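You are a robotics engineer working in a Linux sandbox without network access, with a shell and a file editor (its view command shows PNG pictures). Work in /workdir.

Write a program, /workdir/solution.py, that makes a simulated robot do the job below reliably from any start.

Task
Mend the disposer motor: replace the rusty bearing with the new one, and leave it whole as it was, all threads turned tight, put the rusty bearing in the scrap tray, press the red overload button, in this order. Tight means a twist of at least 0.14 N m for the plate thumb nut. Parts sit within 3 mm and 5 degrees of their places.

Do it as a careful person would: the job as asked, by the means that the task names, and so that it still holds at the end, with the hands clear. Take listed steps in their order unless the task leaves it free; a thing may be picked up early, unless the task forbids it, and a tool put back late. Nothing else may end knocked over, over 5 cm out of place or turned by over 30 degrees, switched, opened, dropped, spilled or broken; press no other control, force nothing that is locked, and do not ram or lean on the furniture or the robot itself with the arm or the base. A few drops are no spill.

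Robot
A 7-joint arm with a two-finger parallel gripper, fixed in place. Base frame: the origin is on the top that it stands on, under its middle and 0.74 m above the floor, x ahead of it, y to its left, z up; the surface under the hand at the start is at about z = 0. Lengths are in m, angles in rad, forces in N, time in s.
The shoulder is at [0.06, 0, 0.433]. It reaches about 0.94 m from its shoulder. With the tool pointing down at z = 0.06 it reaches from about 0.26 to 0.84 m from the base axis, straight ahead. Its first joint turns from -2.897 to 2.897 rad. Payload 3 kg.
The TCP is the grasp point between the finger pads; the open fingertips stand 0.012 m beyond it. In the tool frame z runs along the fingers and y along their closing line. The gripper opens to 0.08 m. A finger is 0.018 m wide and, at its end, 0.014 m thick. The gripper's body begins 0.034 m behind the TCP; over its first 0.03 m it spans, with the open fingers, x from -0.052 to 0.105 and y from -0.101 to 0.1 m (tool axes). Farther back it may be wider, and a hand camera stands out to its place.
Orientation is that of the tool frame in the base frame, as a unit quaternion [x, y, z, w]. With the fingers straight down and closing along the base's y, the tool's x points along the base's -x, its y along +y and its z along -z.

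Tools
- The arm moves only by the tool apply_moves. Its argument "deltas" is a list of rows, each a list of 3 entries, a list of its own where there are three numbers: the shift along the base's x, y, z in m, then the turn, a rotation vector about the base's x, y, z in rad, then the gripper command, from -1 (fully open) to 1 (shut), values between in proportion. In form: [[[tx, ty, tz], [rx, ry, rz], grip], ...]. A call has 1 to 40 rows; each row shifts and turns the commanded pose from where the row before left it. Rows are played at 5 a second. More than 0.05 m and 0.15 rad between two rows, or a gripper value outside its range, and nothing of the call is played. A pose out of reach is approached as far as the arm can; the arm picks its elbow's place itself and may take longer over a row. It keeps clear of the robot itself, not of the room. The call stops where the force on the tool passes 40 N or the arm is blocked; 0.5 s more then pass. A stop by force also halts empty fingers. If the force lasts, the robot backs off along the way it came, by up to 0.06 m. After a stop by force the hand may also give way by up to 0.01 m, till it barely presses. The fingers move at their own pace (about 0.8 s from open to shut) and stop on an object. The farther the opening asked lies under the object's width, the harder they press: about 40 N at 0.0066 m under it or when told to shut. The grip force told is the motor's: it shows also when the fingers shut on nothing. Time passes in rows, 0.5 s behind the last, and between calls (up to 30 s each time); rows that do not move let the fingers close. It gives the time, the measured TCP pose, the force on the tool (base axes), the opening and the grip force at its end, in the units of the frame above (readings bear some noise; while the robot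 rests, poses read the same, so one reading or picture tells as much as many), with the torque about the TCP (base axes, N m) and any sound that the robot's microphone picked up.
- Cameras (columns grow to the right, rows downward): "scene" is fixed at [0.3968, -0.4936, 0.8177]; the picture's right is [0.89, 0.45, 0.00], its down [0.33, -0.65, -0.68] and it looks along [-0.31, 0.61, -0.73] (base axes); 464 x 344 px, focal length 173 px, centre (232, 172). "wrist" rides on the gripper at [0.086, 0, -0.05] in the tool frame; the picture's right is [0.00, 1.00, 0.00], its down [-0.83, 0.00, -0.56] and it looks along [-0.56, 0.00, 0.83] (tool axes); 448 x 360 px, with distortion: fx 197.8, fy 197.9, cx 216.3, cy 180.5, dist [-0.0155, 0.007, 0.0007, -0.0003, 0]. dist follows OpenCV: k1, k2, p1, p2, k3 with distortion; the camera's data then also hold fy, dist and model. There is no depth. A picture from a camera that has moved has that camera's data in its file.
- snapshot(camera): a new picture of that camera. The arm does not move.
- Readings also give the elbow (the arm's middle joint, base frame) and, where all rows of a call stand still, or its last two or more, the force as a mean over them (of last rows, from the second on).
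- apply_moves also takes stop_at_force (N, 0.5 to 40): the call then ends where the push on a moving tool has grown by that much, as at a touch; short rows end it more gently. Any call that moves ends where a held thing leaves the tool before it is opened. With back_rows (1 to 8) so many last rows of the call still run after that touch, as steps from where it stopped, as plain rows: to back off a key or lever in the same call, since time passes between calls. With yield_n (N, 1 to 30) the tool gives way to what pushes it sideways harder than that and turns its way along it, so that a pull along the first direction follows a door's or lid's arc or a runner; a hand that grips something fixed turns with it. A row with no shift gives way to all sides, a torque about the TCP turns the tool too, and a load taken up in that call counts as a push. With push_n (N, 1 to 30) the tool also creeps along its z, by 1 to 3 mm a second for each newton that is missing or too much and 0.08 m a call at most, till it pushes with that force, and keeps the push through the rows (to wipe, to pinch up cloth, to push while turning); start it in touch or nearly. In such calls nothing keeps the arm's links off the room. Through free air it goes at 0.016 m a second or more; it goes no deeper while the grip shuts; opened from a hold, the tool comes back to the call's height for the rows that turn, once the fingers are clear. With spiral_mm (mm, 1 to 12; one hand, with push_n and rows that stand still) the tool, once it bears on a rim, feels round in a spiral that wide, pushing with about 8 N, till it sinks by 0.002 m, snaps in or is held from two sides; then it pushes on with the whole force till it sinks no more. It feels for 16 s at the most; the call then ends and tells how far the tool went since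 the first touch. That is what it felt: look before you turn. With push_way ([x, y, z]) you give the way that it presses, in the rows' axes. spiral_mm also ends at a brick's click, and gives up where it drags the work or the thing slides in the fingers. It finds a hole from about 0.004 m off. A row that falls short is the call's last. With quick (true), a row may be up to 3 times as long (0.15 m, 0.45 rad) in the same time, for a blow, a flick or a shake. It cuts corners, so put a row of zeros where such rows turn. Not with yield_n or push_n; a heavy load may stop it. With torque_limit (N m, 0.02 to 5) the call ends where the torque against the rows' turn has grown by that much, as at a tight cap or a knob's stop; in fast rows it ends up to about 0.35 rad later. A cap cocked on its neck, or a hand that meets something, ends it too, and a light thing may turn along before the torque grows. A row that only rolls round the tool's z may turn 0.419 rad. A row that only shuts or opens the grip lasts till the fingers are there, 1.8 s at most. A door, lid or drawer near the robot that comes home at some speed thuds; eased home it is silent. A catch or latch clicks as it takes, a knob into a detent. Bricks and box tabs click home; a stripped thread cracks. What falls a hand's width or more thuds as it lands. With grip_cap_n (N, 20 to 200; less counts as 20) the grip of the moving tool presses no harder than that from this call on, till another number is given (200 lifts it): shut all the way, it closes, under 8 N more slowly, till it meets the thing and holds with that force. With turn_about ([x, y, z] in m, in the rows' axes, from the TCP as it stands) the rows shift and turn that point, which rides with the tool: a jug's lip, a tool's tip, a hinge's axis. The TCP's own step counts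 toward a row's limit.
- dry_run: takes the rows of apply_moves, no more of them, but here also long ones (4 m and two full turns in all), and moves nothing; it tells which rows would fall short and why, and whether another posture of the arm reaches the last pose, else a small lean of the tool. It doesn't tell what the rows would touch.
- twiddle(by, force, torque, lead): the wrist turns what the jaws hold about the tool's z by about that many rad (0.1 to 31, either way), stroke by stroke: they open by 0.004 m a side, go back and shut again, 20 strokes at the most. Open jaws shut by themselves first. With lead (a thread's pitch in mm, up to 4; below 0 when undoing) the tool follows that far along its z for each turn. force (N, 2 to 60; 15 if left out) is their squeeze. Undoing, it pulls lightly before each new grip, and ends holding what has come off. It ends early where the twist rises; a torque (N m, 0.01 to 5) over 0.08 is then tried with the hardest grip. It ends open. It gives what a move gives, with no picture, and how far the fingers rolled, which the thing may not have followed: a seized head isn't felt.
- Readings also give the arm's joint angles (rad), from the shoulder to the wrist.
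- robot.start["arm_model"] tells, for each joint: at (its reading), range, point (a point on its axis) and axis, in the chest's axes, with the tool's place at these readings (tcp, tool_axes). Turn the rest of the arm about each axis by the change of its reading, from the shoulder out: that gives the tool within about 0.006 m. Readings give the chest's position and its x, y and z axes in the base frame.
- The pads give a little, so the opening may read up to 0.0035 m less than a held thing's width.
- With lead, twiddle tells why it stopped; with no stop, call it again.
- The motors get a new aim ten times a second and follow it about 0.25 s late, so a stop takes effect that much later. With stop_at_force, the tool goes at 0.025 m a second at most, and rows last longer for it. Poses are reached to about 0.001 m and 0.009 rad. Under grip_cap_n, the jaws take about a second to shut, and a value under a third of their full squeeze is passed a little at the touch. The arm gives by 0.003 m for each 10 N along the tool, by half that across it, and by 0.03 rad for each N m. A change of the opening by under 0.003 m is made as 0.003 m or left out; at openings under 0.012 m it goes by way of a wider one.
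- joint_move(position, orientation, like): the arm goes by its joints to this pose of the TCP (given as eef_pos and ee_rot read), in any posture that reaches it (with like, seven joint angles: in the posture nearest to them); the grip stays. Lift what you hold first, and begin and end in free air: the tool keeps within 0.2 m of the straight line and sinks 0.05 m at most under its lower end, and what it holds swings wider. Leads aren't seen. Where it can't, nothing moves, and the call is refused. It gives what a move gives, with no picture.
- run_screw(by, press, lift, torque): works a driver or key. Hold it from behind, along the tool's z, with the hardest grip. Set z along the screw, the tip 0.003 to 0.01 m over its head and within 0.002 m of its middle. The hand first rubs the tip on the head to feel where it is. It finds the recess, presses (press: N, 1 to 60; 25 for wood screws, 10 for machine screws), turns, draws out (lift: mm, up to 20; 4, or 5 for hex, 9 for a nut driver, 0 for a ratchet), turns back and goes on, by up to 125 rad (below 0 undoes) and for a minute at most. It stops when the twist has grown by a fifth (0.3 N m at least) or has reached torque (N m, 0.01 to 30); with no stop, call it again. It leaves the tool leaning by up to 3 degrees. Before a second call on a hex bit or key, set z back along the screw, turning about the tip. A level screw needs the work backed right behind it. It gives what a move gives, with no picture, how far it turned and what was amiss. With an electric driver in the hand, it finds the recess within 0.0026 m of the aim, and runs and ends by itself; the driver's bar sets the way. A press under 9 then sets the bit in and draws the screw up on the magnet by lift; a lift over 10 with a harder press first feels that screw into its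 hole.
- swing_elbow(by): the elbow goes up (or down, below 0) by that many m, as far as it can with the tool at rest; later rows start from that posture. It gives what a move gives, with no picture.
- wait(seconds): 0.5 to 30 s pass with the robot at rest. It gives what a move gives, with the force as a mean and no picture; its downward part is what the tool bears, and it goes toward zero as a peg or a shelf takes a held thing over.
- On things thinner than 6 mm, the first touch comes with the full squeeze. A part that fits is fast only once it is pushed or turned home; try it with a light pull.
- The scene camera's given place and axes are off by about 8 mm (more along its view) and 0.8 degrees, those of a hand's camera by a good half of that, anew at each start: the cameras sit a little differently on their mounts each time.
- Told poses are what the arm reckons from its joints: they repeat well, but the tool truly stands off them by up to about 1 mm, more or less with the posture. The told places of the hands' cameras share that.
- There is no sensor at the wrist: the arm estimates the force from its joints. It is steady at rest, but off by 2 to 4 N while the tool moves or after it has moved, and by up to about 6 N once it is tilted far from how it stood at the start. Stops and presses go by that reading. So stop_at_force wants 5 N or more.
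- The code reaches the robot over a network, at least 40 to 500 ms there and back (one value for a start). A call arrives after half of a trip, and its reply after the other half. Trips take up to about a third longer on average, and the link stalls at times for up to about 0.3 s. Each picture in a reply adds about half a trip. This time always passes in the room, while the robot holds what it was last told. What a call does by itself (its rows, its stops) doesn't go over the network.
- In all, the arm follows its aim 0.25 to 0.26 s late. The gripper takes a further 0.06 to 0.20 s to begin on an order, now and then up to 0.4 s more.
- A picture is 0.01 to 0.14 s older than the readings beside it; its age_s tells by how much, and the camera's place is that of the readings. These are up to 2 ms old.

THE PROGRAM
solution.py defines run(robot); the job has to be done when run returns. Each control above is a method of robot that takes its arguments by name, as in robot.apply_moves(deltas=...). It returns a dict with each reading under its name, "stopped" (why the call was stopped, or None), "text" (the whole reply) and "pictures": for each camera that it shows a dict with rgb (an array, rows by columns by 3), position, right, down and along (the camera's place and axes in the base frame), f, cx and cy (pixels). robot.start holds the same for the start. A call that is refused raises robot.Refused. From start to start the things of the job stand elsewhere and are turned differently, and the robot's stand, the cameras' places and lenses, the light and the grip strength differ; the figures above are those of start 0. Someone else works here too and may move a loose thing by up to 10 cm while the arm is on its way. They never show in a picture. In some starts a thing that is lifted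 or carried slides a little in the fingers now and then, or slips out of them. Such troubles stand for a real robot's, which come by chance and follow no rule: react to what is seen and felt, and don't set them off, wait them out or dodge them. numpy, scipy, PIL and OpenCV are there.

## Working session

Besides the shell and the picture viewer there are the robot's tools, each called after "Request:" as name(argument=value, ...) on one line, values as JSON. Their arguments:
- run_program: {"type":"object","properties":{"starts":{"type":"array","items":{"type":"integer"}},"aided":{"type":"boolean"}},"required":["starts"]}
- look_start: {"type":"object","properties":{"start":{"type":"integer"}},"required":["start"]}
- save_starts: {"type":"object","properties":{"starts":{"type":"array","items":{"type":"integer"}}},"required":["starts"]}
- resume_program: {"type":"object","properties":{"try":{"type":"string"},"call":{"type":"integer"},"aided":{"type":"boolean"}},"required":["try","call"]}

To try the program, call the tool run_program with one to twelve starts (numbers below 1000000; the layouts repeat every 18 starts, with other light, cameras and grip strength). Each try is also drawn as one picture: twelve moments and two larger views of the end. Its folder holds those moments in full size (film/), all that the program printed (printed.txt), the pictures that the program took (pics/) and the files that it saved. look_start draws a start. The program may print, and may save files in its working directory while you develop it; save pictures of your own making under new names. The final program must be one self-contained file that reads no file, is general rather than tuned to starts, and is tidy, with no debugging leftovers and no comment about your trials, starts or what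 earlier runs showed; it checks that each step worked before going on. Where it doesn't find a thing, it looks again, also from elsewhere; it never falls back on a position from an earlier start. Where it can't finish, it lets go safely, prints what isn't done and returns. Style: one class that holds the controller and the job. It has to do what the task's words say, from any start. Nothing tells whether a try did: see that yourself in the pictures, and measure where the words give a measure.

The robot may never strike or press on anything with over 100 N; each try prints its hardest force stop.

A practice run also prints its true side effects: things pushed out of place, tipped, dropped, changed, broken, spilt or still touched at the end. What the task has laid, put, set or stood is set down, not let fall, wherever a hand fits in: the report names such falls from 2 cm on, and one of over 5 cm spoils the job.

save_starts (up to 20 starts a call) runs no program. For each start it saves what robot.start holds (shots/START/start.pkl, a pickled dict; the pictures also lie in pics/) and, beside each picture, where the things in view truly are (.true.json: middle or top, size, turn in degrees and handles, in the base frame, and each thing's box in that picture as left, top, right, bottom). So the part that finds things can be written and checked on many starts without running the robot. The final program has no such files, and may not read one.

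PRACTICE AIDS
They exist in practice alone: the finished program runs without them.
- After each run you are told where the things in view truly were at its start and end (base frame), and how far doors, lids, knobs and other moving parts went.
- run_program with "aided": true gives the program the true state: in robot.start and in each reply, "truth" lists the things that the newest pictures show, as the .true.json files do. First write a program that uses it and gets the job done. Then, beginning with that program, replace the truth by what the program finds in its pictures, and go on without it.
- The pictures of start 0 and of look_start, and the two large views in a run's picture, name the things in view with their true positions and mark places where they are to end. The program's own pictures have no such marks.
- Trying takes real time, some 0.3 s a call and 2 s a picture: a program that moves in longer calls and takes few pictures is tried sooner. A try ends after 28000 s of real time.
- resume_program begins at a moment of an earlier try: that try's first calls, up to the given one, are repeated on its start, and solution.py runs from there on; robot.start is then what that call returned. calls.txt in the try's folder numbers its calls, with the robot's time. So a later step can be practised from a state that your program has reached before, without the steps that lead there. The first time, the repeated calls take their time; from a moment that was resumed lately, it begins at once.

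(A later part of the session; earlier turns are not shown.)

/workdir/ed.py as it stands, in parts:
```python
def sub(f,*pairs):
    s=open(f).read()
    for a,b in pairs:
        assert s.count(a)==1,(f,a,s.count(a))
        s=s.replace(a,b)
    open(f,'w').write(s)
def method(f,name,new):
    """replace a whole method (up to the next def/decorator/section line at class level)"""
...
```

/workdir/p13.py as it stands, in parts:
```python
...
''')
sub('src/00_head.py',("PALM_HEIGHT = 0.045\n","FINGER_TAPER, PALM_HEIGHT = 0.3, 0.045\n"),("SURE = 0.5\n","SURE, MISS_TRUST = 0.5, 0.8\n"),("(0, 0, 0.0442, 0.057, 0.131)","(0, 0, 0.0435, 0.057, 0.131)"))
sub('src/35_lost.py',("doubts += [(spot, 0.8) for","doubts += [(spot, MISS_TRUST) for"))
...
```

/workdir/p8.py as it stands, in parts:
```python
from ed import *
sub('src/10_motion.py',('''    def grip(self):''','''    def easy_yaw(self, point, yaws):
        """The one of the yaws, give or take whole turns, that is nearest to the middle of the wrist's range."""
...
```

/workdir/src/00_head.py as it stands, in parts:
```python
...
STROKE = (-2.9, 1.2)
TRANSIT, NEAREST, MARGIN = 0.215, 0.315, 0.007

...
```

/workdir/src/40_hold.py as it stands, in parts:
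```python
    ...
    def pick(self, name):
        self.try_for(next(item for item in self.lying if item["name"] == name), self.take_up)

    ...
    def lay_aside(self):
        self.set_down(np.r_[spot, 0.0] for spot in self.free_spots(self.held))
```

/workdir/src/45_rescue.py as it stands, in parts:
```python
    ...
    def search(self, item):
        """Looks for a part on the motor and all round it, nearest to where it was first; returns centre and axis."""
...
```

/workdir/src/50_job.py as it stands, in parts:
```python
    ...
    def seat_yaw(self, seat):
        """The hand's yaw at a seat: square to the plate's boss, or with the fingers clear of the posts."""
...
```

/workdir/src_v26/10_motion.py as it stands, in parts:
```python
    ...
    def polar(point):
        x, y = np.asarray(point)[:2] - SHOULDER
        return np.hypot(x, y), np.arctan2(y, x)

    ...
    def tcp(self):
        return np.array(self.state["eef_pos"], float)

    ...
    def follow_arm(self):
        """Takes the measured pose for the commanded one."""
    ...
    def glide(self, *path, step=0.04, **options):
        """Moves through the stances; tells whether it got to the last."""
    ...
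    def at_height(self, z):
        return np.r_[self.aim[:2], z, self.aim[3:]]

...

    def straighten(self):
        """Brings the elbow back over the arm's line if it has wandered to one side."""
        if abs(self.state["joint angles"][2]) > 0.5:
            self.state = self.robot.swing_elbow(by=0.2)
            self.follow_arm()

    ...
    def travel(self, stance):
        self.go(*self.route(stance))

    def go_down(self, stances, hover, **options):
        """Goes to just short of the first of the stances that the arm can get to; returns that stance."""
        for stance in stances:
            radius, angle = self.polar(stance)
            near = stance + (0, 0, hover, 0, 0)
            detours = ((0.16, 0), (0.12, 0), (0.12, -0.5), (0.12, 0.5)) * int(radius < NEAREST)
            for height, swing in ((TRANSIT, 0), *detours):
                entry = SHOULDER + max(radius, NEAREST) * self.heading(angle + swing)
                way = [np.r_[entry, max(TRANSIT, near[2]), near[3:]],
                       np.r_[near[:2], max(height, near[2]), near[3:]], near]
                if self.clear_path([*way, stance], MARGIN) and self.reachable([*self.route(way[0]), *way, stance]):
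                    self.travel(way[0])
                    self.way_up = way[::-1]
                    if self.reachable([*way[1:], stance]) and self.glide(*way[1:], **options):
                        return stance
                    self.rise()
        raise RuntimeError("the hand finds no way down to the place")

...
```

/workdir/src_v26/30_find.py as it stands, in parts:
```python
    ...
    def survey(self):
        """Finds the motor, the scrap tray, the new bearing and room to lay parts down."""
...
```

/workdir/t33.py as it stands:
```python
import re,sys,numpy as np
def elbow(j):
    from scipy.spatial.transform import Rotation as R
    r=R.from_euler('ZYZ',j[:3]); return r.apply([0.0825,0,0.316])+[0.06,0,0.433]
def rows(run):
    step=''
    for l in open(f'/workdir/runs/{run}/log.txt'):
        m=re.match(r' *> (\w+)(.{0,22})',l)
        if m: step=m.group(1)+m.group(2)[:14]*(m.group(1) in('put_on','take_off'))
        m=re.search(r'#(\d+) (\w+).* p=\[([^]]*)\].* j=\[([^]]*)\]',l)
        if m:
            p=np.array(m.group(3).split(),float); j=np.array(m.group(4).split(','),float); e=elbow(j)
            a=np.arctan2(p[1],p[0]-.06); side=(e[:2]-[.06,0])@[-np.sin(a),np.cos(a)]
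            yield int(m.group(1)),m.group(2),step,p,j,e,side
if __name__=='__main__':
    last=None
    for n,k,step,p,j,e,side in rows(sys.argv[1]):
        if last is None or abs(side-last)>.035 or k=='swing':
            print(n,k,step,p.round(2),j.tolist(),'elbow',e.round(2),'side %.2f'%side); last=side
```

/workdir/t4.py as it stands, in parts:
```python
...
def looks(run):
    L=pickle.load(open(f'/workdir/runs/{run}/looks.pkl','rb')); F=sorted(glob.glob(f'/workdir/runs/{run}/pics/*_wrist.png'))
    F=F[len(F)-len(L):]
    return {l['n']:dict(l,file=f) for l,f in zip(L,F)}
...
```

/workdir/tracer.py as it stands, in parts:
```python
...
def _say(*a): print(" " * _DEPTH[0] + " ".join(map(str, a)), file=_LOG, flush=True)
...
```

```bash
cd /workdir && grep -n "put_on bearing" -A45 runs/028_start1/log.txt | grep -v "^\S*\s*fit\|sightings\|snap" | cut -c1-230 | head -70
```

```text
503:> put_on bearing new bearing
504- > take_up {name:new bearing,pose:[0.2559 0.0893 0.0040 0.0000 0.0000 0.0000],lost:False,misses:()}
505-  #355 apply t=732 n=3  p=[0.6273 -0.2319 0.2502] f=[1.3,2.9,-0.1] tz=0.04 gap=0.049 j=[-0.4,0.8,-0.0,1.3,0.0,1.6,-0.0]
506-  #356 dry would fall short: row 25, 26, 27, 28, 29, 30, 31, 32 (row 25: the arm would meet the robot's body; short by 0.
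507-  #357 dry would fall short: row 25, 26 (row 25: the arm would meet the robot's body; short by 0.007 m and 0.0 rad; anoth
508-  #358 dry every row is in reach
509-  #359 apply t=738 n=23  p=[0.3457 0.1316 0.2146] f=[3.8,1.5,1.2] tz=-0.05 gap=0.049 j=[0.3,-0.2,0.2,3.0,0.1,0.3,-2.1]
510-  #360 dry every row is in reach
511-  #361 apply t=742 n=6  p=[0.2550 0.0905 0.0826] f=[1.4,0.6,0.5] tz=-0.02 gap=0.049 j=[-1.3,-0.7,2.4,2.9,2.1,0.5,-3.5]
512-  < go_down [0.2559 0.0893 0.0178 2.5000 0.0000]
515-  > close_on {name:new bearing,pose:[0.2570 0.0877 0.0040 0.0000 0.0000 0.0000],lost:False,misses:()} view362 2.5 0
517-   #363 apply t=744 n=2  p=[0.2553 0.0887 0.0433] f=[-0.4,2.7,1.3] tz=-0.07 gap=0.049 j=[-1.3,-0.9,2.4,2.8,2.2,0.7,-3.5]
520-   #365 apply t=745 n=2  p=[0.2554 0.0885 0.0384] f=[1.3,2.2,0.9] tz=-0.04 gap=0.049 j=[-1.3,-1.0,2.4,2.8,2.2,0.7,-3.4]
521-   #366 apply t=748 n=8 {'stop_at_force': 8} p=[0.2557 0.0882 0.0183] f=[2.0,-0.1,1.4] tz=0.13 gap=0.049 j=[-1.2,-1.1,2.4,2.8,2.3,0.8,-3.4]
522-   #367 apply t=749 n=2  p=[0.2565 0.0885 0.0193] f=[2.3,2.2,1.1] tz=-0.06 gap=0.049 j=[-1.2,-1.1,2.4,2.8,2.3,0.9,-3.4]
523-   #368 apply t=750 n=2  p=[0.2571 0.0874 0.0189] f=[0.3,1.6,1.7] tz=-0.14 gap=0.049 j=[-1.2,-1.1,2.4,2.8,2.3,0.8,-3.4]
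524-   #369 apply t=752 n=4  p=[0.2570 0.0875 0.0190] f=[-0.1,1.7,1.1] tz=-0.15 gap=0.0338 j=[-1.2,-1.1,2.4,2.8,2.3,0.8,-3.4]
527-   < check_hold True [ 0.1 -0.4 13.7] [0.002 0.003]
528-  #371 apply t=756 n=13  p=[0.3471 0.1301 0.2153] f=[0.9,-0.1,-0.7] tz=-0.21 gap=0.0338 j=[-0.8,-0.8,1.5,2.9,1.2,0.8,-2.9]
529- #372 apply t=758 n=4  p=[0.4225 0.0859 0.2145] f=[0.9,-0.3,0.3] tz=-0.15 gap=0.0338 j=[-1.2,-0.8,1.6,2.7,1.2,0.8,-2.7]
530- #373 apply t=760 n=4  p=[0.4224 0.0860 0.2144] f=[1.1,1.3,0.7] tz=-0.20 gap=0.0794 j=[-1.2,-0.8,1.6,2.7,1.2,0.8,-2.7]
531- R drop new bearing 0.043
532- #374 apply t=762 n=6  p=[0.4224 0.0860 0.2143] f=[1.0,1.3,0.6] tz=-0.20 gap=0.0 j=[-1.2,-0.8,1.6,2.7,1.2,0.8,-2.7]
533- !! put_on RuntimeError('the new bearing slipped out of the fingers')
534-#375 apply t=764 n=3  p=[0.4224 0.0860 0.2143] f=[1.0,1.2,0.6] tz=-0.20 gap=0.0141 j=[-1.2,-0.8,1.6,2.7,1.2,0.8,-2.7]
535-#376 swing t=766 n=0 {'by': 0.2} p=[0.4222 0.0860 0.2145] f=[0.0,0.8,0.1] tz=-0.15 gap=0.0141 j=[-1.2,-0.2,1.5,2.8,0.6,0.4,-2.3] out of reach, approached as far as the arm can: row 1
536-> search {name:new bearing,pose:[0.4224 0.0860 0.2143 0.0000 0.0000 0.0000],lost:True,misses:()}
537- #377 apply t=768 n=3  p=[0.4222 0.0859 0.2144] f=[-0.1,0.8,0.1] tz=-0.14 gap=0.08 j=[-1.2,-0.2,1.5,2.8,0.6,0.4,-2.3]
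538- #378 apply t=772 n=16  p=[0.4719 0.1143 0.2144] f=[1.6,1.9,1.8] tz=0.02 gap=0.08 j=[-1.7,-0.9,1.9,2.2,0.7,1.4,-0.6]
540- #380 apply t=774 n=4  p=[0.5530 0.0779 0.2146] f=[2.0,1.2,0.9] tz=0.06 gap=0.08 j=[-2.0,-1.0,2.0,1.9,0.7,1.6,-0.5]
542- #382 apply t=776 n=4  p=[0.4871 0.0189 0.2147] f=[2.9,4.5,0.6] tz=0.18 gap=0.08 j=[-1.9,-0.9,1.9,2.2,0.8,1.5,-0.6]
547- < agreed_sighting (0,[0.0000 0.0000 0.0000 0.0000 0.0000 0.0000])
548- < locate (0.4939,[0.4384 0.0657 0.1294],[-0.8450 0.2593 0.4678])
--
697:> put_on bearing new bearing
698- > take_up {name:new bearing,pose:[0.5183 -0.1891 0.0000 0.0000 0.0000 0.0000],lost:False,misses:()}
699-  #471 apply t=998 n=3  p=[0.6689 -0.0364 0.2493] f=[3.7,1.2,-1.2] tz=-0.06 gap=0.0486 j=[-2.6,-1.1,2.1,1.3,0.7,1.7,-0.4] hardest press of base, trunk or arm so far: 176 N
700-  #472 dry every row is in reach
701-  #473 apply t=1000 n=7  p=[0.5173 -0.1890 0.2151] f=[0.5,0.7,0.6] tz=-0.12 gap=0.0486 j=[-2.4,-0.6,2.0,2.4,0.9,0.7,-1.5] hardest press of base, trunk or arm so far: 176 N
702-  #474 dry every row is in reach
703-  #475 apply t=1002 n=6  p=[0.5177 -0.1891 0.0791] f=[-0.9,1.5,0.4] tz=0.00 gap=0.0486 j=[-2.5,-0.9,2.3,2.2,1.3,0.7,-1.8] hardest press of base, trunk or arm so far: 176 N
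704-  < go_down [0.5183 -0.1891 0.0138 0.5000 0.0000]
707-  > close_on {name:new bearing,pose:[0.5192 -0.1887 0.0000 0.0000 0.0000 0.0000],lost:False,misses:()} view476 0.5 0
709-   #477 apply t=1004 n=3  p=[0.5187 -0.1885 0.0385] f=[0.6,0.5,1.7] tz=-0.08 gap=0.0486 j=[-2.5,-1.1,2.3,2.1,1.5,0.7,-1.8] hardest press of base, trunk or arm so far: 176 N
712-   #479 apply t=1006 n=2  p=[0.5187 -0.1886 0.0331] f=[1.9,1.1,1.3] tz=0.05 gap=0.0486 j=[-2.5,-1.1,2.3,2.1,1.5,0.7,-1.8] hardest press of base, trunk or arm so far: 176 N
713-   #480 apply t=1008 n=8 {'stop_at_force': 8} p=[0.5185 -0.1888 0.0133] f=[1.1,0.9,1.6] tz=0.02 gap=0.0486 j=[-2.5,-1.2,2.3,2.1,1.6,0.8,-1.8] hardest press of base, trunk or arm so far: 176 N
714-   #481 apply t=1009 n=2  p=[0.5186 -0.1887 0.0133] f=[0.9,0.9,1.5] tz=0.03 gap=0.0486 j=[-2.5,-1.2,2.3,2.1,1.6,0.8,-1.8] hardest press of base, trunk or arm so far: 176 N
715-   #482 apply t=1010 n=2  p=[0.5195 -0.1886 0.0130] f=[1.2,0.8,-0.3] tz=-0.01 gap=0.0486 j=[-2.5,-1.2,2.3,2.1,1.6,0.8,-1.8] hardest press of base, trunk or arm so far: 176 N
716-   #483 apply t=1012 n=2  p=[0.5187 -0.1887 0.0142] f=[0.4,1.6,-0.4] tz=-0.09 gap=0.0486 j=[-2.5,-1.2,2.3,2.1,1.6,0.8,-1.8] hardest press of base, trunk or arm so far: 176 N
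717-   #484 apply t=1014 n=4  p=[0.5187 -0.1888 0.0141] f=[0.5,1.6,-0.2] tz=-0.10 gap=0.0333 j=[-2.5,-1.2,2.3,2.1,1.6,0.8,-1.8] hardest press of base, trunk or arm so far: 176 N
720-   < check_hold True [-1.  -0.  14.3] [ 0.006 -0.003]
721-  #486 apply t=1017 n=12  p=[0.5175 -0.1889 0.2155] f=[1.4,-0.7,-2.4] tz=-0.25 gap=0.0333 j=[-2.2,-0.9,1.8,2.3,1.1,0.9,-1.6] hardest press of base, trunk or arm so far: 176 N
722- #487 apply t=1021 n=16  p=[0.4594 0.0642 0.2150] f=[-0.1,-0.6,1.8] tz=-0.18 gap=0.0333 j=[-1.4,-0.6,1.7,2.6,1.0,0.7,-2.5] hardest press of base, trunk or arm so far: 176 N
726- < check_hold True [-0.6 -0.6 14.2] [ 0.006 -0.004]
727- #489 apply t=1023 n=3  p=[0.4601 0.0638 0.1882] f=[1.1,1.0,-0.4] tz=0.09 gap=0.0333 j=[-1.5,-0.6,1.9,2.6,1.1,0.6,-2.6] hardest press of base, trunk or arm so far: 176 N
731- < check_hold True [-0.7 -0.1 14.1] [ 0.007 -0.004]
732- #491 apply t=1025 n=2  p=[0.4601 0.0634 0.1857] f=[1.3,0.2,-0.7] tz=0.09 gap=0.0333 j=[-1.6,-0.6,1.9,2.6,1.1,0.6,-2.6] hardest press of base, trunk or arm so far: 176 N
733- #492 apply t=1026 n=2  p=[0.4601 0.0633 0.1858] f=[1.3,0.2,-0.5] tz=0.11 gap=0.0333 j=[-1.6,-0.6,1.9,2.6,1.1,0.6,-2.6] hardest press of base, trunk or arm so far: 176 N
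734- > thread_on bearing
735-  #493 apply t=1030 n=18 {'stop_at_force': 10} p=[0.4597 0.0636 0.1401] f=[0.3,1.3,1.5] tz=0.09 gap=0.0333 j=[-1.7,-0.7,2.1,2.6,1.3,0.6,-2.7] hardest press of base, trunk or arm so far: 176 N stopped in row 17: the force on th
736- #494 apply t=1032 n=3  p=[0.4596 0.0636 0.1401] f=[1.1,1.1,-0.4] tz=0.09 gap=0.0493 j=[-1.7,-0.7,2.1,2.6,1.3,0.6,-2.7] hardest press of base, trunk or arm so far: 176 N
737- #495 apply t=1033 n=3  p=[0.4601 0.0632 0.2144] f=[1.2,-1.1,-0.9] tz=-0.28 gap=0.0493 j=[-1.4,-0.5,1.7,2.6,1.0,0.7,-2.5] hardest press of base, trunk or arm so far: 176 N
738- > seated bearing new bearing
739-  #496 apply t=1035 n=2  p=[0.4601 0.0633 0.2145] f=[1.2,-1.2,-0.8] tz=-0.28 gap=0.0493 j=[-1.4,-0.5,1.7,2.6,1.0,0.7,-2.5] hardest press of base, trunk or arm so far: 176 N
```

```bash
cd /workdir && ls runs | sed 's/_start.*//' | uniq -c | tr '\n' ' '; echo; grep -l "hardest press of base" runs/*/log.txt; cat > t34.py <<'E'
import glob,re,numpy as np,json,os
from t33 import rows
seen={}
for d in sorted(glob.glob('runs/02[0-8]_start*'))+sorted(glob.glob('runs/01[5-9]_start*')):
    run=os.path.basename(d); s=int(run.split('start')[1])%18
    if s in seen or not os.path.exists(d+'/log.txt'): continue
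    t=open(d+'/log.txt').read()
    m=re.search(r'> take_up \{name:new bearing,pose:\[([^]]*)\].*?< go_down \[([^]]*)\]',t,re.S)
    if not m: continue
    p=np.array(m.group(1).split(),float); st=np.array(m.group(2).split(),float)
    try: R=list(rows(run))
    except Exception as e: continue
    near=[r for r in R if np.linalg.norm(r[3][:2]-p[:2])<0.02 and r[3][2]<0.04]
    if not near: continue
    r=near[0]
    seen[s]=1
    print(s,run,'r=%.3f az=%.2f'%(np.hypot(p[0]-.06,p[1]),np.arctan2(p[1],p[0]-.06)),'yaw,lean',st[3:],'j',r[4].tolist(),'elbow',r[5].round(2))
E
python3 t34.py | sort -n
```

```text
      1 002       1 003       1 004       1 005       1 006       1 007       1 008       1 009      12 010       4 011       8 012       1 013       1 014       1 015       7 016       3 017      12 018      10 019       2 020       8 021       2 022       8 023      12 024       6 025      12 026      12 027      12 028 
runs/026_start15/log.txt
runs/028_start1/log.txt
0 027_start0 r=0.224 az=0.64 yaw,lean [0.7  0.25] j [-1.6, -0.8, 2.7, 2.7, 1.7, 0.4, -1.2] elbow [0.1  0.28 0.6 ]
1 023_start1 r=0.216 az=0.41 yaw,lean [0.7 0. ] j [-1.5, -0.8, 2.5, 2.8, 2.2, 0.6, -1.8] elbow [0.09 0.28 0.61]
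2 024_start38 r=0.247 az=1.59 yaw,lean [ 4.7 -0.4] j [0.9, 0.7, 0.4, 2.6, -1.1, 0.4, -2.4] elbow [0.2  0.22 0.63]
3 024_start39 r=0.212 az=0.75 yaw,lean [ 3.1  -0.12] j [-0.9, -1.0, 2.3, 2.8, 2.1, 0.9, -3.6] elbow [-0.08  0.27  0.56]
4 027_start4 r=0.286 az=2.01 yaw,lean [ 4.7  -0.25] j [0.8, 0.9, 0.7, 2.6, -1.5, 0.5, -1.8] elbow [0.22 0.24 0.58]
6 024_start42 r=0.242 az=1.65 yaw,lean [1.8 0.7] j [1.5, 0.7, 0.1, 2.5, -0.3, 0.6, 0.2] elbow [0.07 0.27 0.62]
7 023_start7 r=0.259 az=0.54 yaw,lean [1.4 0. ] j [-1.2, -1.0, 2.4, 2.7, 2.1, 0.7, -2.2] elbow [0.   0.3  0.55]
8 024_start44 r=0.209 az=0.54 yaw,lean [2.8 0. ] j [-1.1, -1.0, 2.4, 2.8, 2.2, 0.7, -3.6] elbow [-0.03  0.29  0.55]
9 024_start45 r=0.245 az=0.25 yaw,lean [1.1 0. ] j [-1.6, -0.9, 2.4, 2.7, 2.1, 0.6, -2.3] elbow [0.12 0.28 0.58]
10 024_start46 r=0.211 az=0.83 yaw,lean [ 2.8  -0.12] j [-1.1, -0.9, 2.4, 2.8, 2.1, 0.8, -3.4] elbow [-0.02  0.28  0.58]
11 024_start47 r=0.286 az=1.83 yaw,lean [ 4.7  -0.12] j [1.2, 0.7, 0.3, 2.6, -1.6, 0.2, -1.7] elbow [0.13 0.25 0.62]
12 026_start12 r=0.165 az=0.52 yaw,lean [0.4  0.55] j [-1.6, -0.9, 2.6, 2.7, 1.4, 0.7, -0.8] elbow [0.11 0.29 0.57]
13 024_start49 r=0.221 az=0.91 yaw,lean [ 3.1  -0.12] j [-1.1, -0.8, 2.5, 2.8, 2.0, 0.7, -3.6] elbow [-0.02  0.27  0.61]
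14 027_start14 r=0.222 az=0.96 yaw,lean [ 3.1  -0.25] j [-1.0, -0.9, 2.4, 2.8, 1.9, 0.9, -3.6] elbow [-0.05  0.27  0.58]
15 028_start15 r=0.263 az=0.47 yaw,lean [1.3 0. ] j [-1.6, -0.8, 2.6, 2.7, 2.0, 0.4, -2.3] elbow [0.11 0.27 0.6 ]
16 024_start52 r=0.315 az=1.86 yaw,lean [4.4 0. ] j [1.2, 0.7, 0.3, 2.5, -1.9, 0.2, -1.1] elbow [0.13 0.25 0.62]
17 024_start53 r=0.310 az=0.73 yaw,lean [1.6 0. ] j [1.0, 0.7, -0.4, 2.7, -0.9, -0.3, -0.1] elbow [0.23 0.2  0.63]
```

```bash
cd /workdir && for r in 026_start15 028_start1; do grep -n -m1 -B6 "hardest press of base" runs/$r/log.txt | cut -c1-260; done; grep -l "lean\b\|leant" runs/*/printed.txt runs/*/*.txt 2>/dev/null | sort -u | head; ls runs/028_start1; cat shots/1/pics/*scene.true.json | head -60
```

```text
666-< search ([0.5783 0.2233 0.0324],[-0.7071 -0.7055 0.0475])
667-> rescue {name:rusty bearing,pose:[0.5783 0.2233 0.0269 0.0000 0.0000 0.0000],lost:True,misses:(([0.5429 0.2125 0.0346],-0.8832),([0.4919 0.1639 0.0348],2.4))} [0.5783 0.2233 0.0324] [-0.7071 -0.7055 0.0475]
668- #459 apply t=815 n=3  p=[0.6770 -0.0531 0.2495] f=[-0.9,-1.8,1.3] tz=-0.12 gap=0.0489 j=[0.1,0.8,-0.3,1.3,0.2,1.6,-0.1]
669- #460 dry every row is in reach
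670- #461 apply t=818 n=9  p=[0.6042 0.2505 0.2143] f=[-0.7,0.2,1.5] tz=0.41 gap=0.0489 j=[0.6,1.0,-0.1,1.1,-0.2,1.9,-0.3]
671- #462 dry every row is in reach
672: #463 apply t=823 n=6 {'stop_at_force': 15} p=[0.6085 0.2551 0.1123] f=[-0.2,-1.2,1.9] tz=0.30 gap=0.0489 j=[0.5,1.2,-0.1,0.9,-0.2,1.8,-0.3] the forearm leant on something, up to 46 N hardest press of base, trunk or arm so far: 46 N stopped in row 5: the a
554- #389 snap
555- sightings view385 ()
556- sightings view387 ()
557- sightings view389 ()
558- < agreed_sighting (0,[0.0000 0.0000 0.0000 0.0000 0.0000 0.0000])
559- < locate (0.3185,[0.3062 0.0521 0.0106],[-0.1204 0.4150 0.9018])
560: #390 apply t=806 n=7  p=[0.3783 0.2092 0.2493] f=[3.3,2.4,1.2] tz=0.08 gap=0.08 j=[-1.2,-0.7,1.8,2.3,0.6,1.4,-0.5] the forearm leant on something, up to 176 N hardest press of base, trunk or arm so far: 176 N stopped in row 4: the arm was blocked (forearm
runs/022_start4/printed.txt
runs/022_start7/printed.txt
runs/023_start7/log.txt
runs/026_start15/log.txt
runs/027_start14/log.txt
runs/028_start1/log.txt
calls.txt
film
film.png
log.txt
looks.pkl
pics
printed.txt
solution.py
{"time_s": 0.0, "things": [{"name": "jammed disposer motor", "centre": [0.46, 0.064, 0.083], "size": [0.19, 0.18, 0.166], "yaw": -6.0, "tilt": 0, "foot_top_z": [0.0, 0.166], "box": [82, 162, 149, 226]}, {"name": "new bearing", "centre": [0.256, 0.088, 0.01], "size": [0.035, 0.035, 0.011], "yaw": 1.0, "tilt": 0, "foot_top_z": [0.004, 0.015], "box": [61, 231, 73, 241]}, {"name": "motor end plate", "centre": [0.46, 0.064, 0.16], "size": [0.162, 0.162, 0.019], "yaw": -6.0, "tilt": 0, "foot_top_z": [0.15, 0.169], "box": [80, 162, 128, 189]}, {"name": "plate thumb nut", "centre": [0.391, 0.071, 0.16], "size": [0.022, 0.021, 0.012], "yaw": -6.0, "tilt": 0, "foot_top_z":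 [0.154, 0.166], "box": [83, 180, 91, 186]}, {"name": "plate thumb nut", "centre": [0.528, 0.057, 0.16], "size": [0.022, 0.021, 0.012], "yaw": -6.0, "tilt": 0, "foot_top_z": [0.154, 0.166]}, {"name": "jam scrap", "top": [0.665, 0.113, 0.004], "size": [0.124, 0.104], "yaw": -21.0}, {"name": "red overload button", "centre": [0.484, 0.009, 0.153], "handles": [[0.484, 0.009, 0.159]], "moves": "slides", "axis": [0.0, 0.0, -1.0], "now": -0.0, "shut_open": [0.0, 0.004]}]}
```

```bash
cd /workdir && grep -n "leant" runs/023_start7/log.txt runs/027_start14/log.txt | cut -c1-300; grep -n "lean" runs/022_start4/printed.txt runs/022_start7/printed.txt | cut -c1-300 | head; ls runs/026_start15/film; python3 -c "
from PIL import Image
import glob
f=sorted(glob.glob('runs/026_start15/film/*'))
print(Image.open(f[0]).size, Image.open('runs/026_start15/film.png').size)"
```

```text
runs/023_start7/log.txt:395: #317 apply t=688 n=6  p=[0.5181 0.2560 0.2051] f=[3.9,-1.7,3.2] tz=-0.77 gap=0.035 j=[0.4,0.7,0.4,1.8,-0.8,1.5,-0.3] the wrist leant on something, up to 7 N stopped in row 3: the force on the tool passed its limit at 50 N (the readings are from after the stop); the comma
runs/023_start7/log.txt:414: #330 apply t=711 n=6  p=[0.5236 0.2488 0.1089] f=[3.9,-1.1,-2.0] tz=-0.55 gap=0.0353 j=[0.4,0.9,0.3,1.7,-0.9,1.5,-0.3] the wrist leant on something, up to 29 N stopped in row 6: the force on the tool passed its limit at 40 N (the readings are from after the stop); the co
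runs/023_start7/log.txt:419: #335 apply t=718 n=6  p=[0.5374 0.2481 0.1713] f=[2.4,-0.8,-1.6] tz=-0.30 gap=0.0353 j=[0.4,0.9,0.3,1.6,-0.7,1.7,-0.3] the wrist leant on something, up to 24 N stopped in row 4: the force on the tool passed its limit at 40 N (the readings are from after the stop); the co
runs/023_start7/log.txt:420: #336 apply t=719 n=5  p=[0.5359 0.2463 0.2142] f=[3.1,-1.4,-2.6] tz=-0.57 gap=0.0353 j=[0.4,0.8,0.3,1.6,-0.7,1.7,-0.3] the wrist leant on something, up to 7 N
runs/023_start7/log.txt:1324: #991 apply t=2115 n=7  p=[0.3666 0.3174 0.2502] f=[1.8,-0.7,-1.3] tz=-0.25 gap=0.0798 j=[-1.3,-0.6,2.1,2.1,0.4,1.4,-0.3] the forearm leant on something, up to 38 N
runs/027_start14/log.txt:652: #471 apply t=820 n=17 {'stop_at_force': 7} p=[0.4617 -0.0593 0.0187] f=[-2.1,2.3,-1.0] tz=0.29 gap=0.0328 j=[-2.4,-0.9,2.5,2.3,0.7,0.5,-1.1] the forearm leant on something, up to 12 N stopped in row 11: the arm was blocked (forearm on something outside); the commanded p
runs/027_start14/log.txt:653: #472 apply t=822 n=3  p=[0.4618 -0.0594 0.0187] f=[-2.1,2.3,-0.5] tz=0.29 gap=0.0467 j=[-2.4,-0.9,2.5,2.3,0.7,0.5,-1.1] the forearm leant on something, up to 7 N
runs/022_start4/printed.txt:1:lean -0.3: floor 0.0144 model -0.0129 tip 0.0141; wall 0.0366 at z 0.040 model 0.0364
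runs/022_start4/printed.txt:2:lean -0.45: floor 0.0150 model 0.0043 tip 0.0147; wall 0.0270 at z 0.040 model 0.0272
runs/022_start4/printed.txt:3:lean -0.55: floor 0.0153 model 0.0157 tip 0.0149; wall 0.0211 at z 0.040 model 0.0208
runs/022_start4/printed.txt:4:lean -0.65: floor 0.0183 model 0.0269 tip 0.0150; wall 0.0141 at z 0.040 model 0.0142
runs/022_start4/printed.txt:5:lean -0.75: floor 0.0291 model 0.0379 tip 0.0149; wall 0.0115 at z 0.041 model 0.0074
runs/022_start4/printed.txt:6:lean 0.55: floor 0.0154 model -0.0112 tip 0.0149; wall 0.0566 at z 0.040 model 0.0655
runs/022_start4/printed.txt:7:lean 0.75: floor 0.0154 model 0.0025 tip 0.0149; wall 0.0359 at z 0.040 model 0.0455
runs/022_start4/printed.txt:8:lean 0.9: floor 0.0149 model 0.0128 tip 0.0145; wall 0.0210 at z 0.040 model 0.0292
runs/022_start4/printed.txt:9:lean 1.0: floor 0.0190 model 0.0194 tip 0.0141; wall 0.0121 at z 0.040 model 0.0180
runs/022_start4/printed.txt:10:lean 1.1: floor 0.0266 model 0.0259 tip 0.0135; wall 0.0122 at z 0.040 model 0.0005
00_0s.png
01_35s.png
02_71s.png
03_95s.png
04_136s.png
05_197s.png
06_276s.png
07_387s.png
08_537s.png
09_634s.png
10_750s.png
11_880s.png
(640, 400) (1280, 1000)
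```

View /workdir/runs/026_start15/film.png

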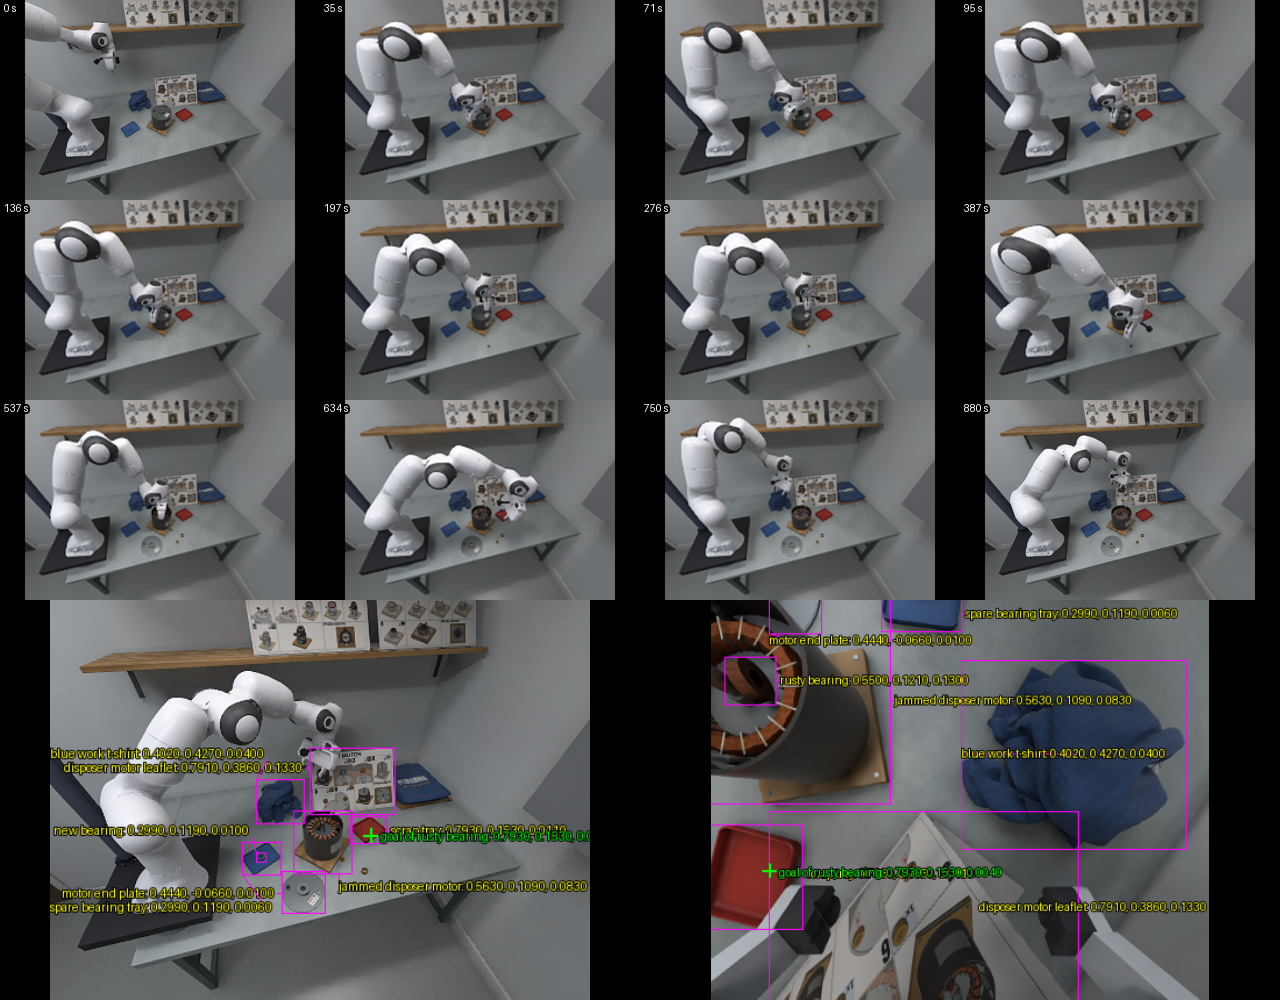

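```bash
cd /workdir && cat > t35.py <<'E'
import glob,json,pickle,os,numpy as np
info={}
for f in sorted(glob.glob('shots/*/pics/*.true.json')):
    s=int(f.split('/')[1])%18
    for t in json.load(open(f))['things']:
        info.setdefault(s,{}).setdefault(t['name'],t)
for d in sorted(glob.glob('runs/0[12]*_start*/looks.pkl')):
    s=int(d.split('start')[1].split('/')[0])%18
    if any('leaflet' in k for k in info.get(s,{})) and any('shirt' in k for k in info.get(s,{})): continue
    try: L=pickle.load(open(d,'rb'))
    except Exception: continue
    for l in L[:12]:
        for t in l.get('truth') or []:
            info.setdefault(s,{}).setdefault(t['name'],t)
pickle.dump(info,open('things.pkl','wb'))
for s in sorted(info):
    m=[t for k,t in info[s].items() if 'disposer motor' in k and 'leaflet' not in k][0]
    print(s,m['centre'][:2],[(k[-12:],t.get('centre'),t.get('size'),t.get('yaw')) for k,t in info[s].items() if not any(w in k for w in ('bearing','nut','plate','scrap','button','collar','jammed'))])
E
python3 t35.py
```

```text
0 [0.482, 0.182] [('mber leaflet', [0.615, 0.578, 0.813], [0.42, 0.193, 0.265], 0.0), ('otor leaflet', [0.762, 0.454, 0.133], [0.42, 0.193, 0.265], -7.0), ('work t-shirt', [0.402, 0.477, 0.04], None, None)]
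1 [0.46, 0.064] [('otor leaflet', [0.797, 0.375, 0.133], [0.42, 0.193, 0.265], 1.0), ('work t-shirt', [0.402, 0.377, 0.04], None, None)]
2 [0.272, 0.494] [('otor leaflet', [0.163, 0.861, 0.133], [0.42, 0.193, 0.265], 55.0), ('work t-shirt', [-0.089, 0.586, 0.04], None, None)]
3 [0.48, 0.222] [('work t-shirt', [0.352, 0.477, 0.04], None, None), ('otor leaflet', [0.735, 0.458, 0.133], [0.42, 0.193, 0.265], -6.0)]
4 [0.183, 0.42] [('work t-shirt', [-0.159, 0.515, 0.04], None, None), ('mber leaflet', [-0.081, 0.738, 0.813], [0.42, 0.193, 0.265], 45.0)]
5 [0.251, 0.47] [('otor leaflet', [0.192, 0.833, 0.133], [0.42, 0.193, 0.265], 45.0), ('work t-shirt', [-0.089, 0.586, 0.04], None, None)]
6 [0.174, 0.466] [('mber leaflet', [-0.01, 0.809, 0.813], [0.42, 0.193, 0.265], 45.0), ('work t-shirt', [-0.089, 0.586, 0.04], None, None), ('otor leaflet', [0.166, 0.85, 0.133], [0.42, 0.193, 0.265], 53.0)]
7 [0.505, 0.115] [('otor leaflet', [0.757, 0.336, 0.133], [0.42, 0.193, 0.265], 0.0), ('work t-shirt', [0.402, 0.377, 0.04], None, None)]
8 [0.523, 0.099] [('otor leaflet', [0.761, 0.405, 0.133], [0.42, 0.193, 0.265], 3.0), ('work t-shirt', [0.402, 0.427, 0.04], None, None)]
9 [0.411, -0.142] [('work t-shirt', [0.551, 0.124, 0.04], None, None), ('otor leaflet', [0.818, -0.159, 0.133], [0.42, 0.193, 0.265], -49.0)]
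10 [0.399, 0.15] [('work t-shirt', [0.352, 0.427, 0.04], None, None), ('otor leaflet', [0.718, 0.423, 0.133], [0.42, 0.193, 0.265], 2.0)]
11 [0.276, 0.47] [('otor leaflet', [0.158, 0.85, 0.133], [0.42, 0.193, 0.265], 29.0), ('work t-shirt', [-0.089, 0.586, 0.04], None, None)]
12 [0.493, 0.15] [('otor leaflet', [0.726, 0.427, 0.133], [0.42, 0.193, 0.265], 6.0), ('work t-shirt', [0.352, 0.427, 0.04], None, None)]
13 [0.407, 0.145] [('mber leaflet', [0.465, 0.579, 0.813], [0.42, 0.193, 0.265], 0.0), ('otor leaflet', [0.632, 0.489, 0.133], [0.42, 0.193, 0.265], 7.0), ('work t-shirt', [0.252, 0.477, 0.04], None, None)]
14 [0.516, 0.197] [('otor leaflet', [0.742, 0.468, 0.133], [0.42, 0.193, 0.265], 1.0), ('work t-shirt', [0.352, 0.477, 0.04], None, None)]
15 [0.563, 0.109] [('work t-shirt', [0.402, 0.427, 0.04], None, None), ('otor leaflet', [0.789, 0.379, 0.133], [0.42, 0.193, 0.265], -2.0)]
16 [0.173, 0.391] [('otor leaflet', [0.152, 0.787, 0.133], [0.42, 0.193, 0.265], 38.0), ('work t-shirt', [-0.124, 0.551, 0.04], None, None)]
17 [0.52, 0.153] [('work t-shirt', [0.402, 0.427, 0.04], None, None), ('otor leaflet', [0.764, 0.442, 0.133], [0.42, 0.193, 0.265], 4.0)]
```

```bash
cd /workdir && cp -r src src_v28 && cat ed.py && python3 - <<'E'
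from ed import *
method('src/10_motion.py','straighten','''    def set_elbow(self, side):
        """Sets the elbow over the arm's line (side 0), or out to its left (1) or its right (-1)."""
        stance, azimuth = self.aim, self.polar(self.aim)[1]
        like = np.add((azimuth, 0, 0, 2.7, 0, 0.5, azimuth - stance[3]),
                      (1.5 * side, 0.6 * abs(side), -1.3 * side, 0, 0.8 * side, 0, -0.5 * side))
        self.glide(self.at_height(max(stance[2], HIGH)))
        self.state = self.robot.joint_move(position=self.tcp.tolist(), orientation=self.state["ee_rot"],
                                           like=like.tolist())
        self.follow_arm()
        self.glide(stance)

    def straighten(self):
        """Brings the elbow back over the arm's line if it has wandered to one side."""
        if abs(self.state["joint angles"][2]) > 0.9:
            self.set_elbow(0)

    def open_side(self, point):
        """The side of the arm's line to the point on which the scene camera stands, and so no wall."""
        camera = self.robot.start["pictures"]["scene"]["position"]
        return np.sign(np.sin(self.polar(camera)[1] - self.polar(point)[1]))
''')
sub('src/10_motion.py',('''                    self.travel(way[0])
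                    self.way_up''','''                    self.travel(way[0])
                    if radius < CRAMPED:
                        self.set_elbow(self.open_side(stance))
                    self.way_up'''))
sub('src/00_head.py',('TRANSIT, NEAREST, MARGIN = 0.215, 0.315, 0.007','TRANSIT, HIGH = 0.215, 0.29\nNEAREST, CRAMPED, MARGIN = 0.315, 0.29, 0.007'))
E
cat > e8.py <<'E'


def experiment(M):
    M.survey()
    M.pick("new bearing")
    _say("R picked")
    M.straighten()
    _say("R straight")
    M.travel([*M.motor[:2], TRANSIT, M.seat_yaw("bearing"), 0])
    M.straighten()
    M.lay_aside()
E
grep -n "def \|^class" src/00_head.py | head -3; ./build.sh dev e8.py
```

```text
def sub(f,*pairs):
    s=open(f).read()
    for a,b in pairs:
        assert s.count(a)==1,(f,a,s.count(a))
        s=s.replace(a,b)
    open(f,'w').write(s)
def method(f,name,new):
    """replace a whole method (up to the next def/decorator/section line at class level)"""
    import re
    s=open(f).read()
    m=re.search(r'(    @\w+\n)?    def %s\('%name,s); assert m,(f,name)
    n=re.search(r'\n(    def |    @|    # ---|def )',s[m.end():])
    end=m.end()+n.start()+1 if n else len(s)
    s=s[:m.start()]+(new.strip('\n')+'\n\n' if new.strip() else '')+('\n' if n and n.group(1)=='def ' else '')+s[end:]
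    open(f,'w').write(s)
104:class MotorMender:
107:    def __init__(self, robot):
1700 solution.py
```

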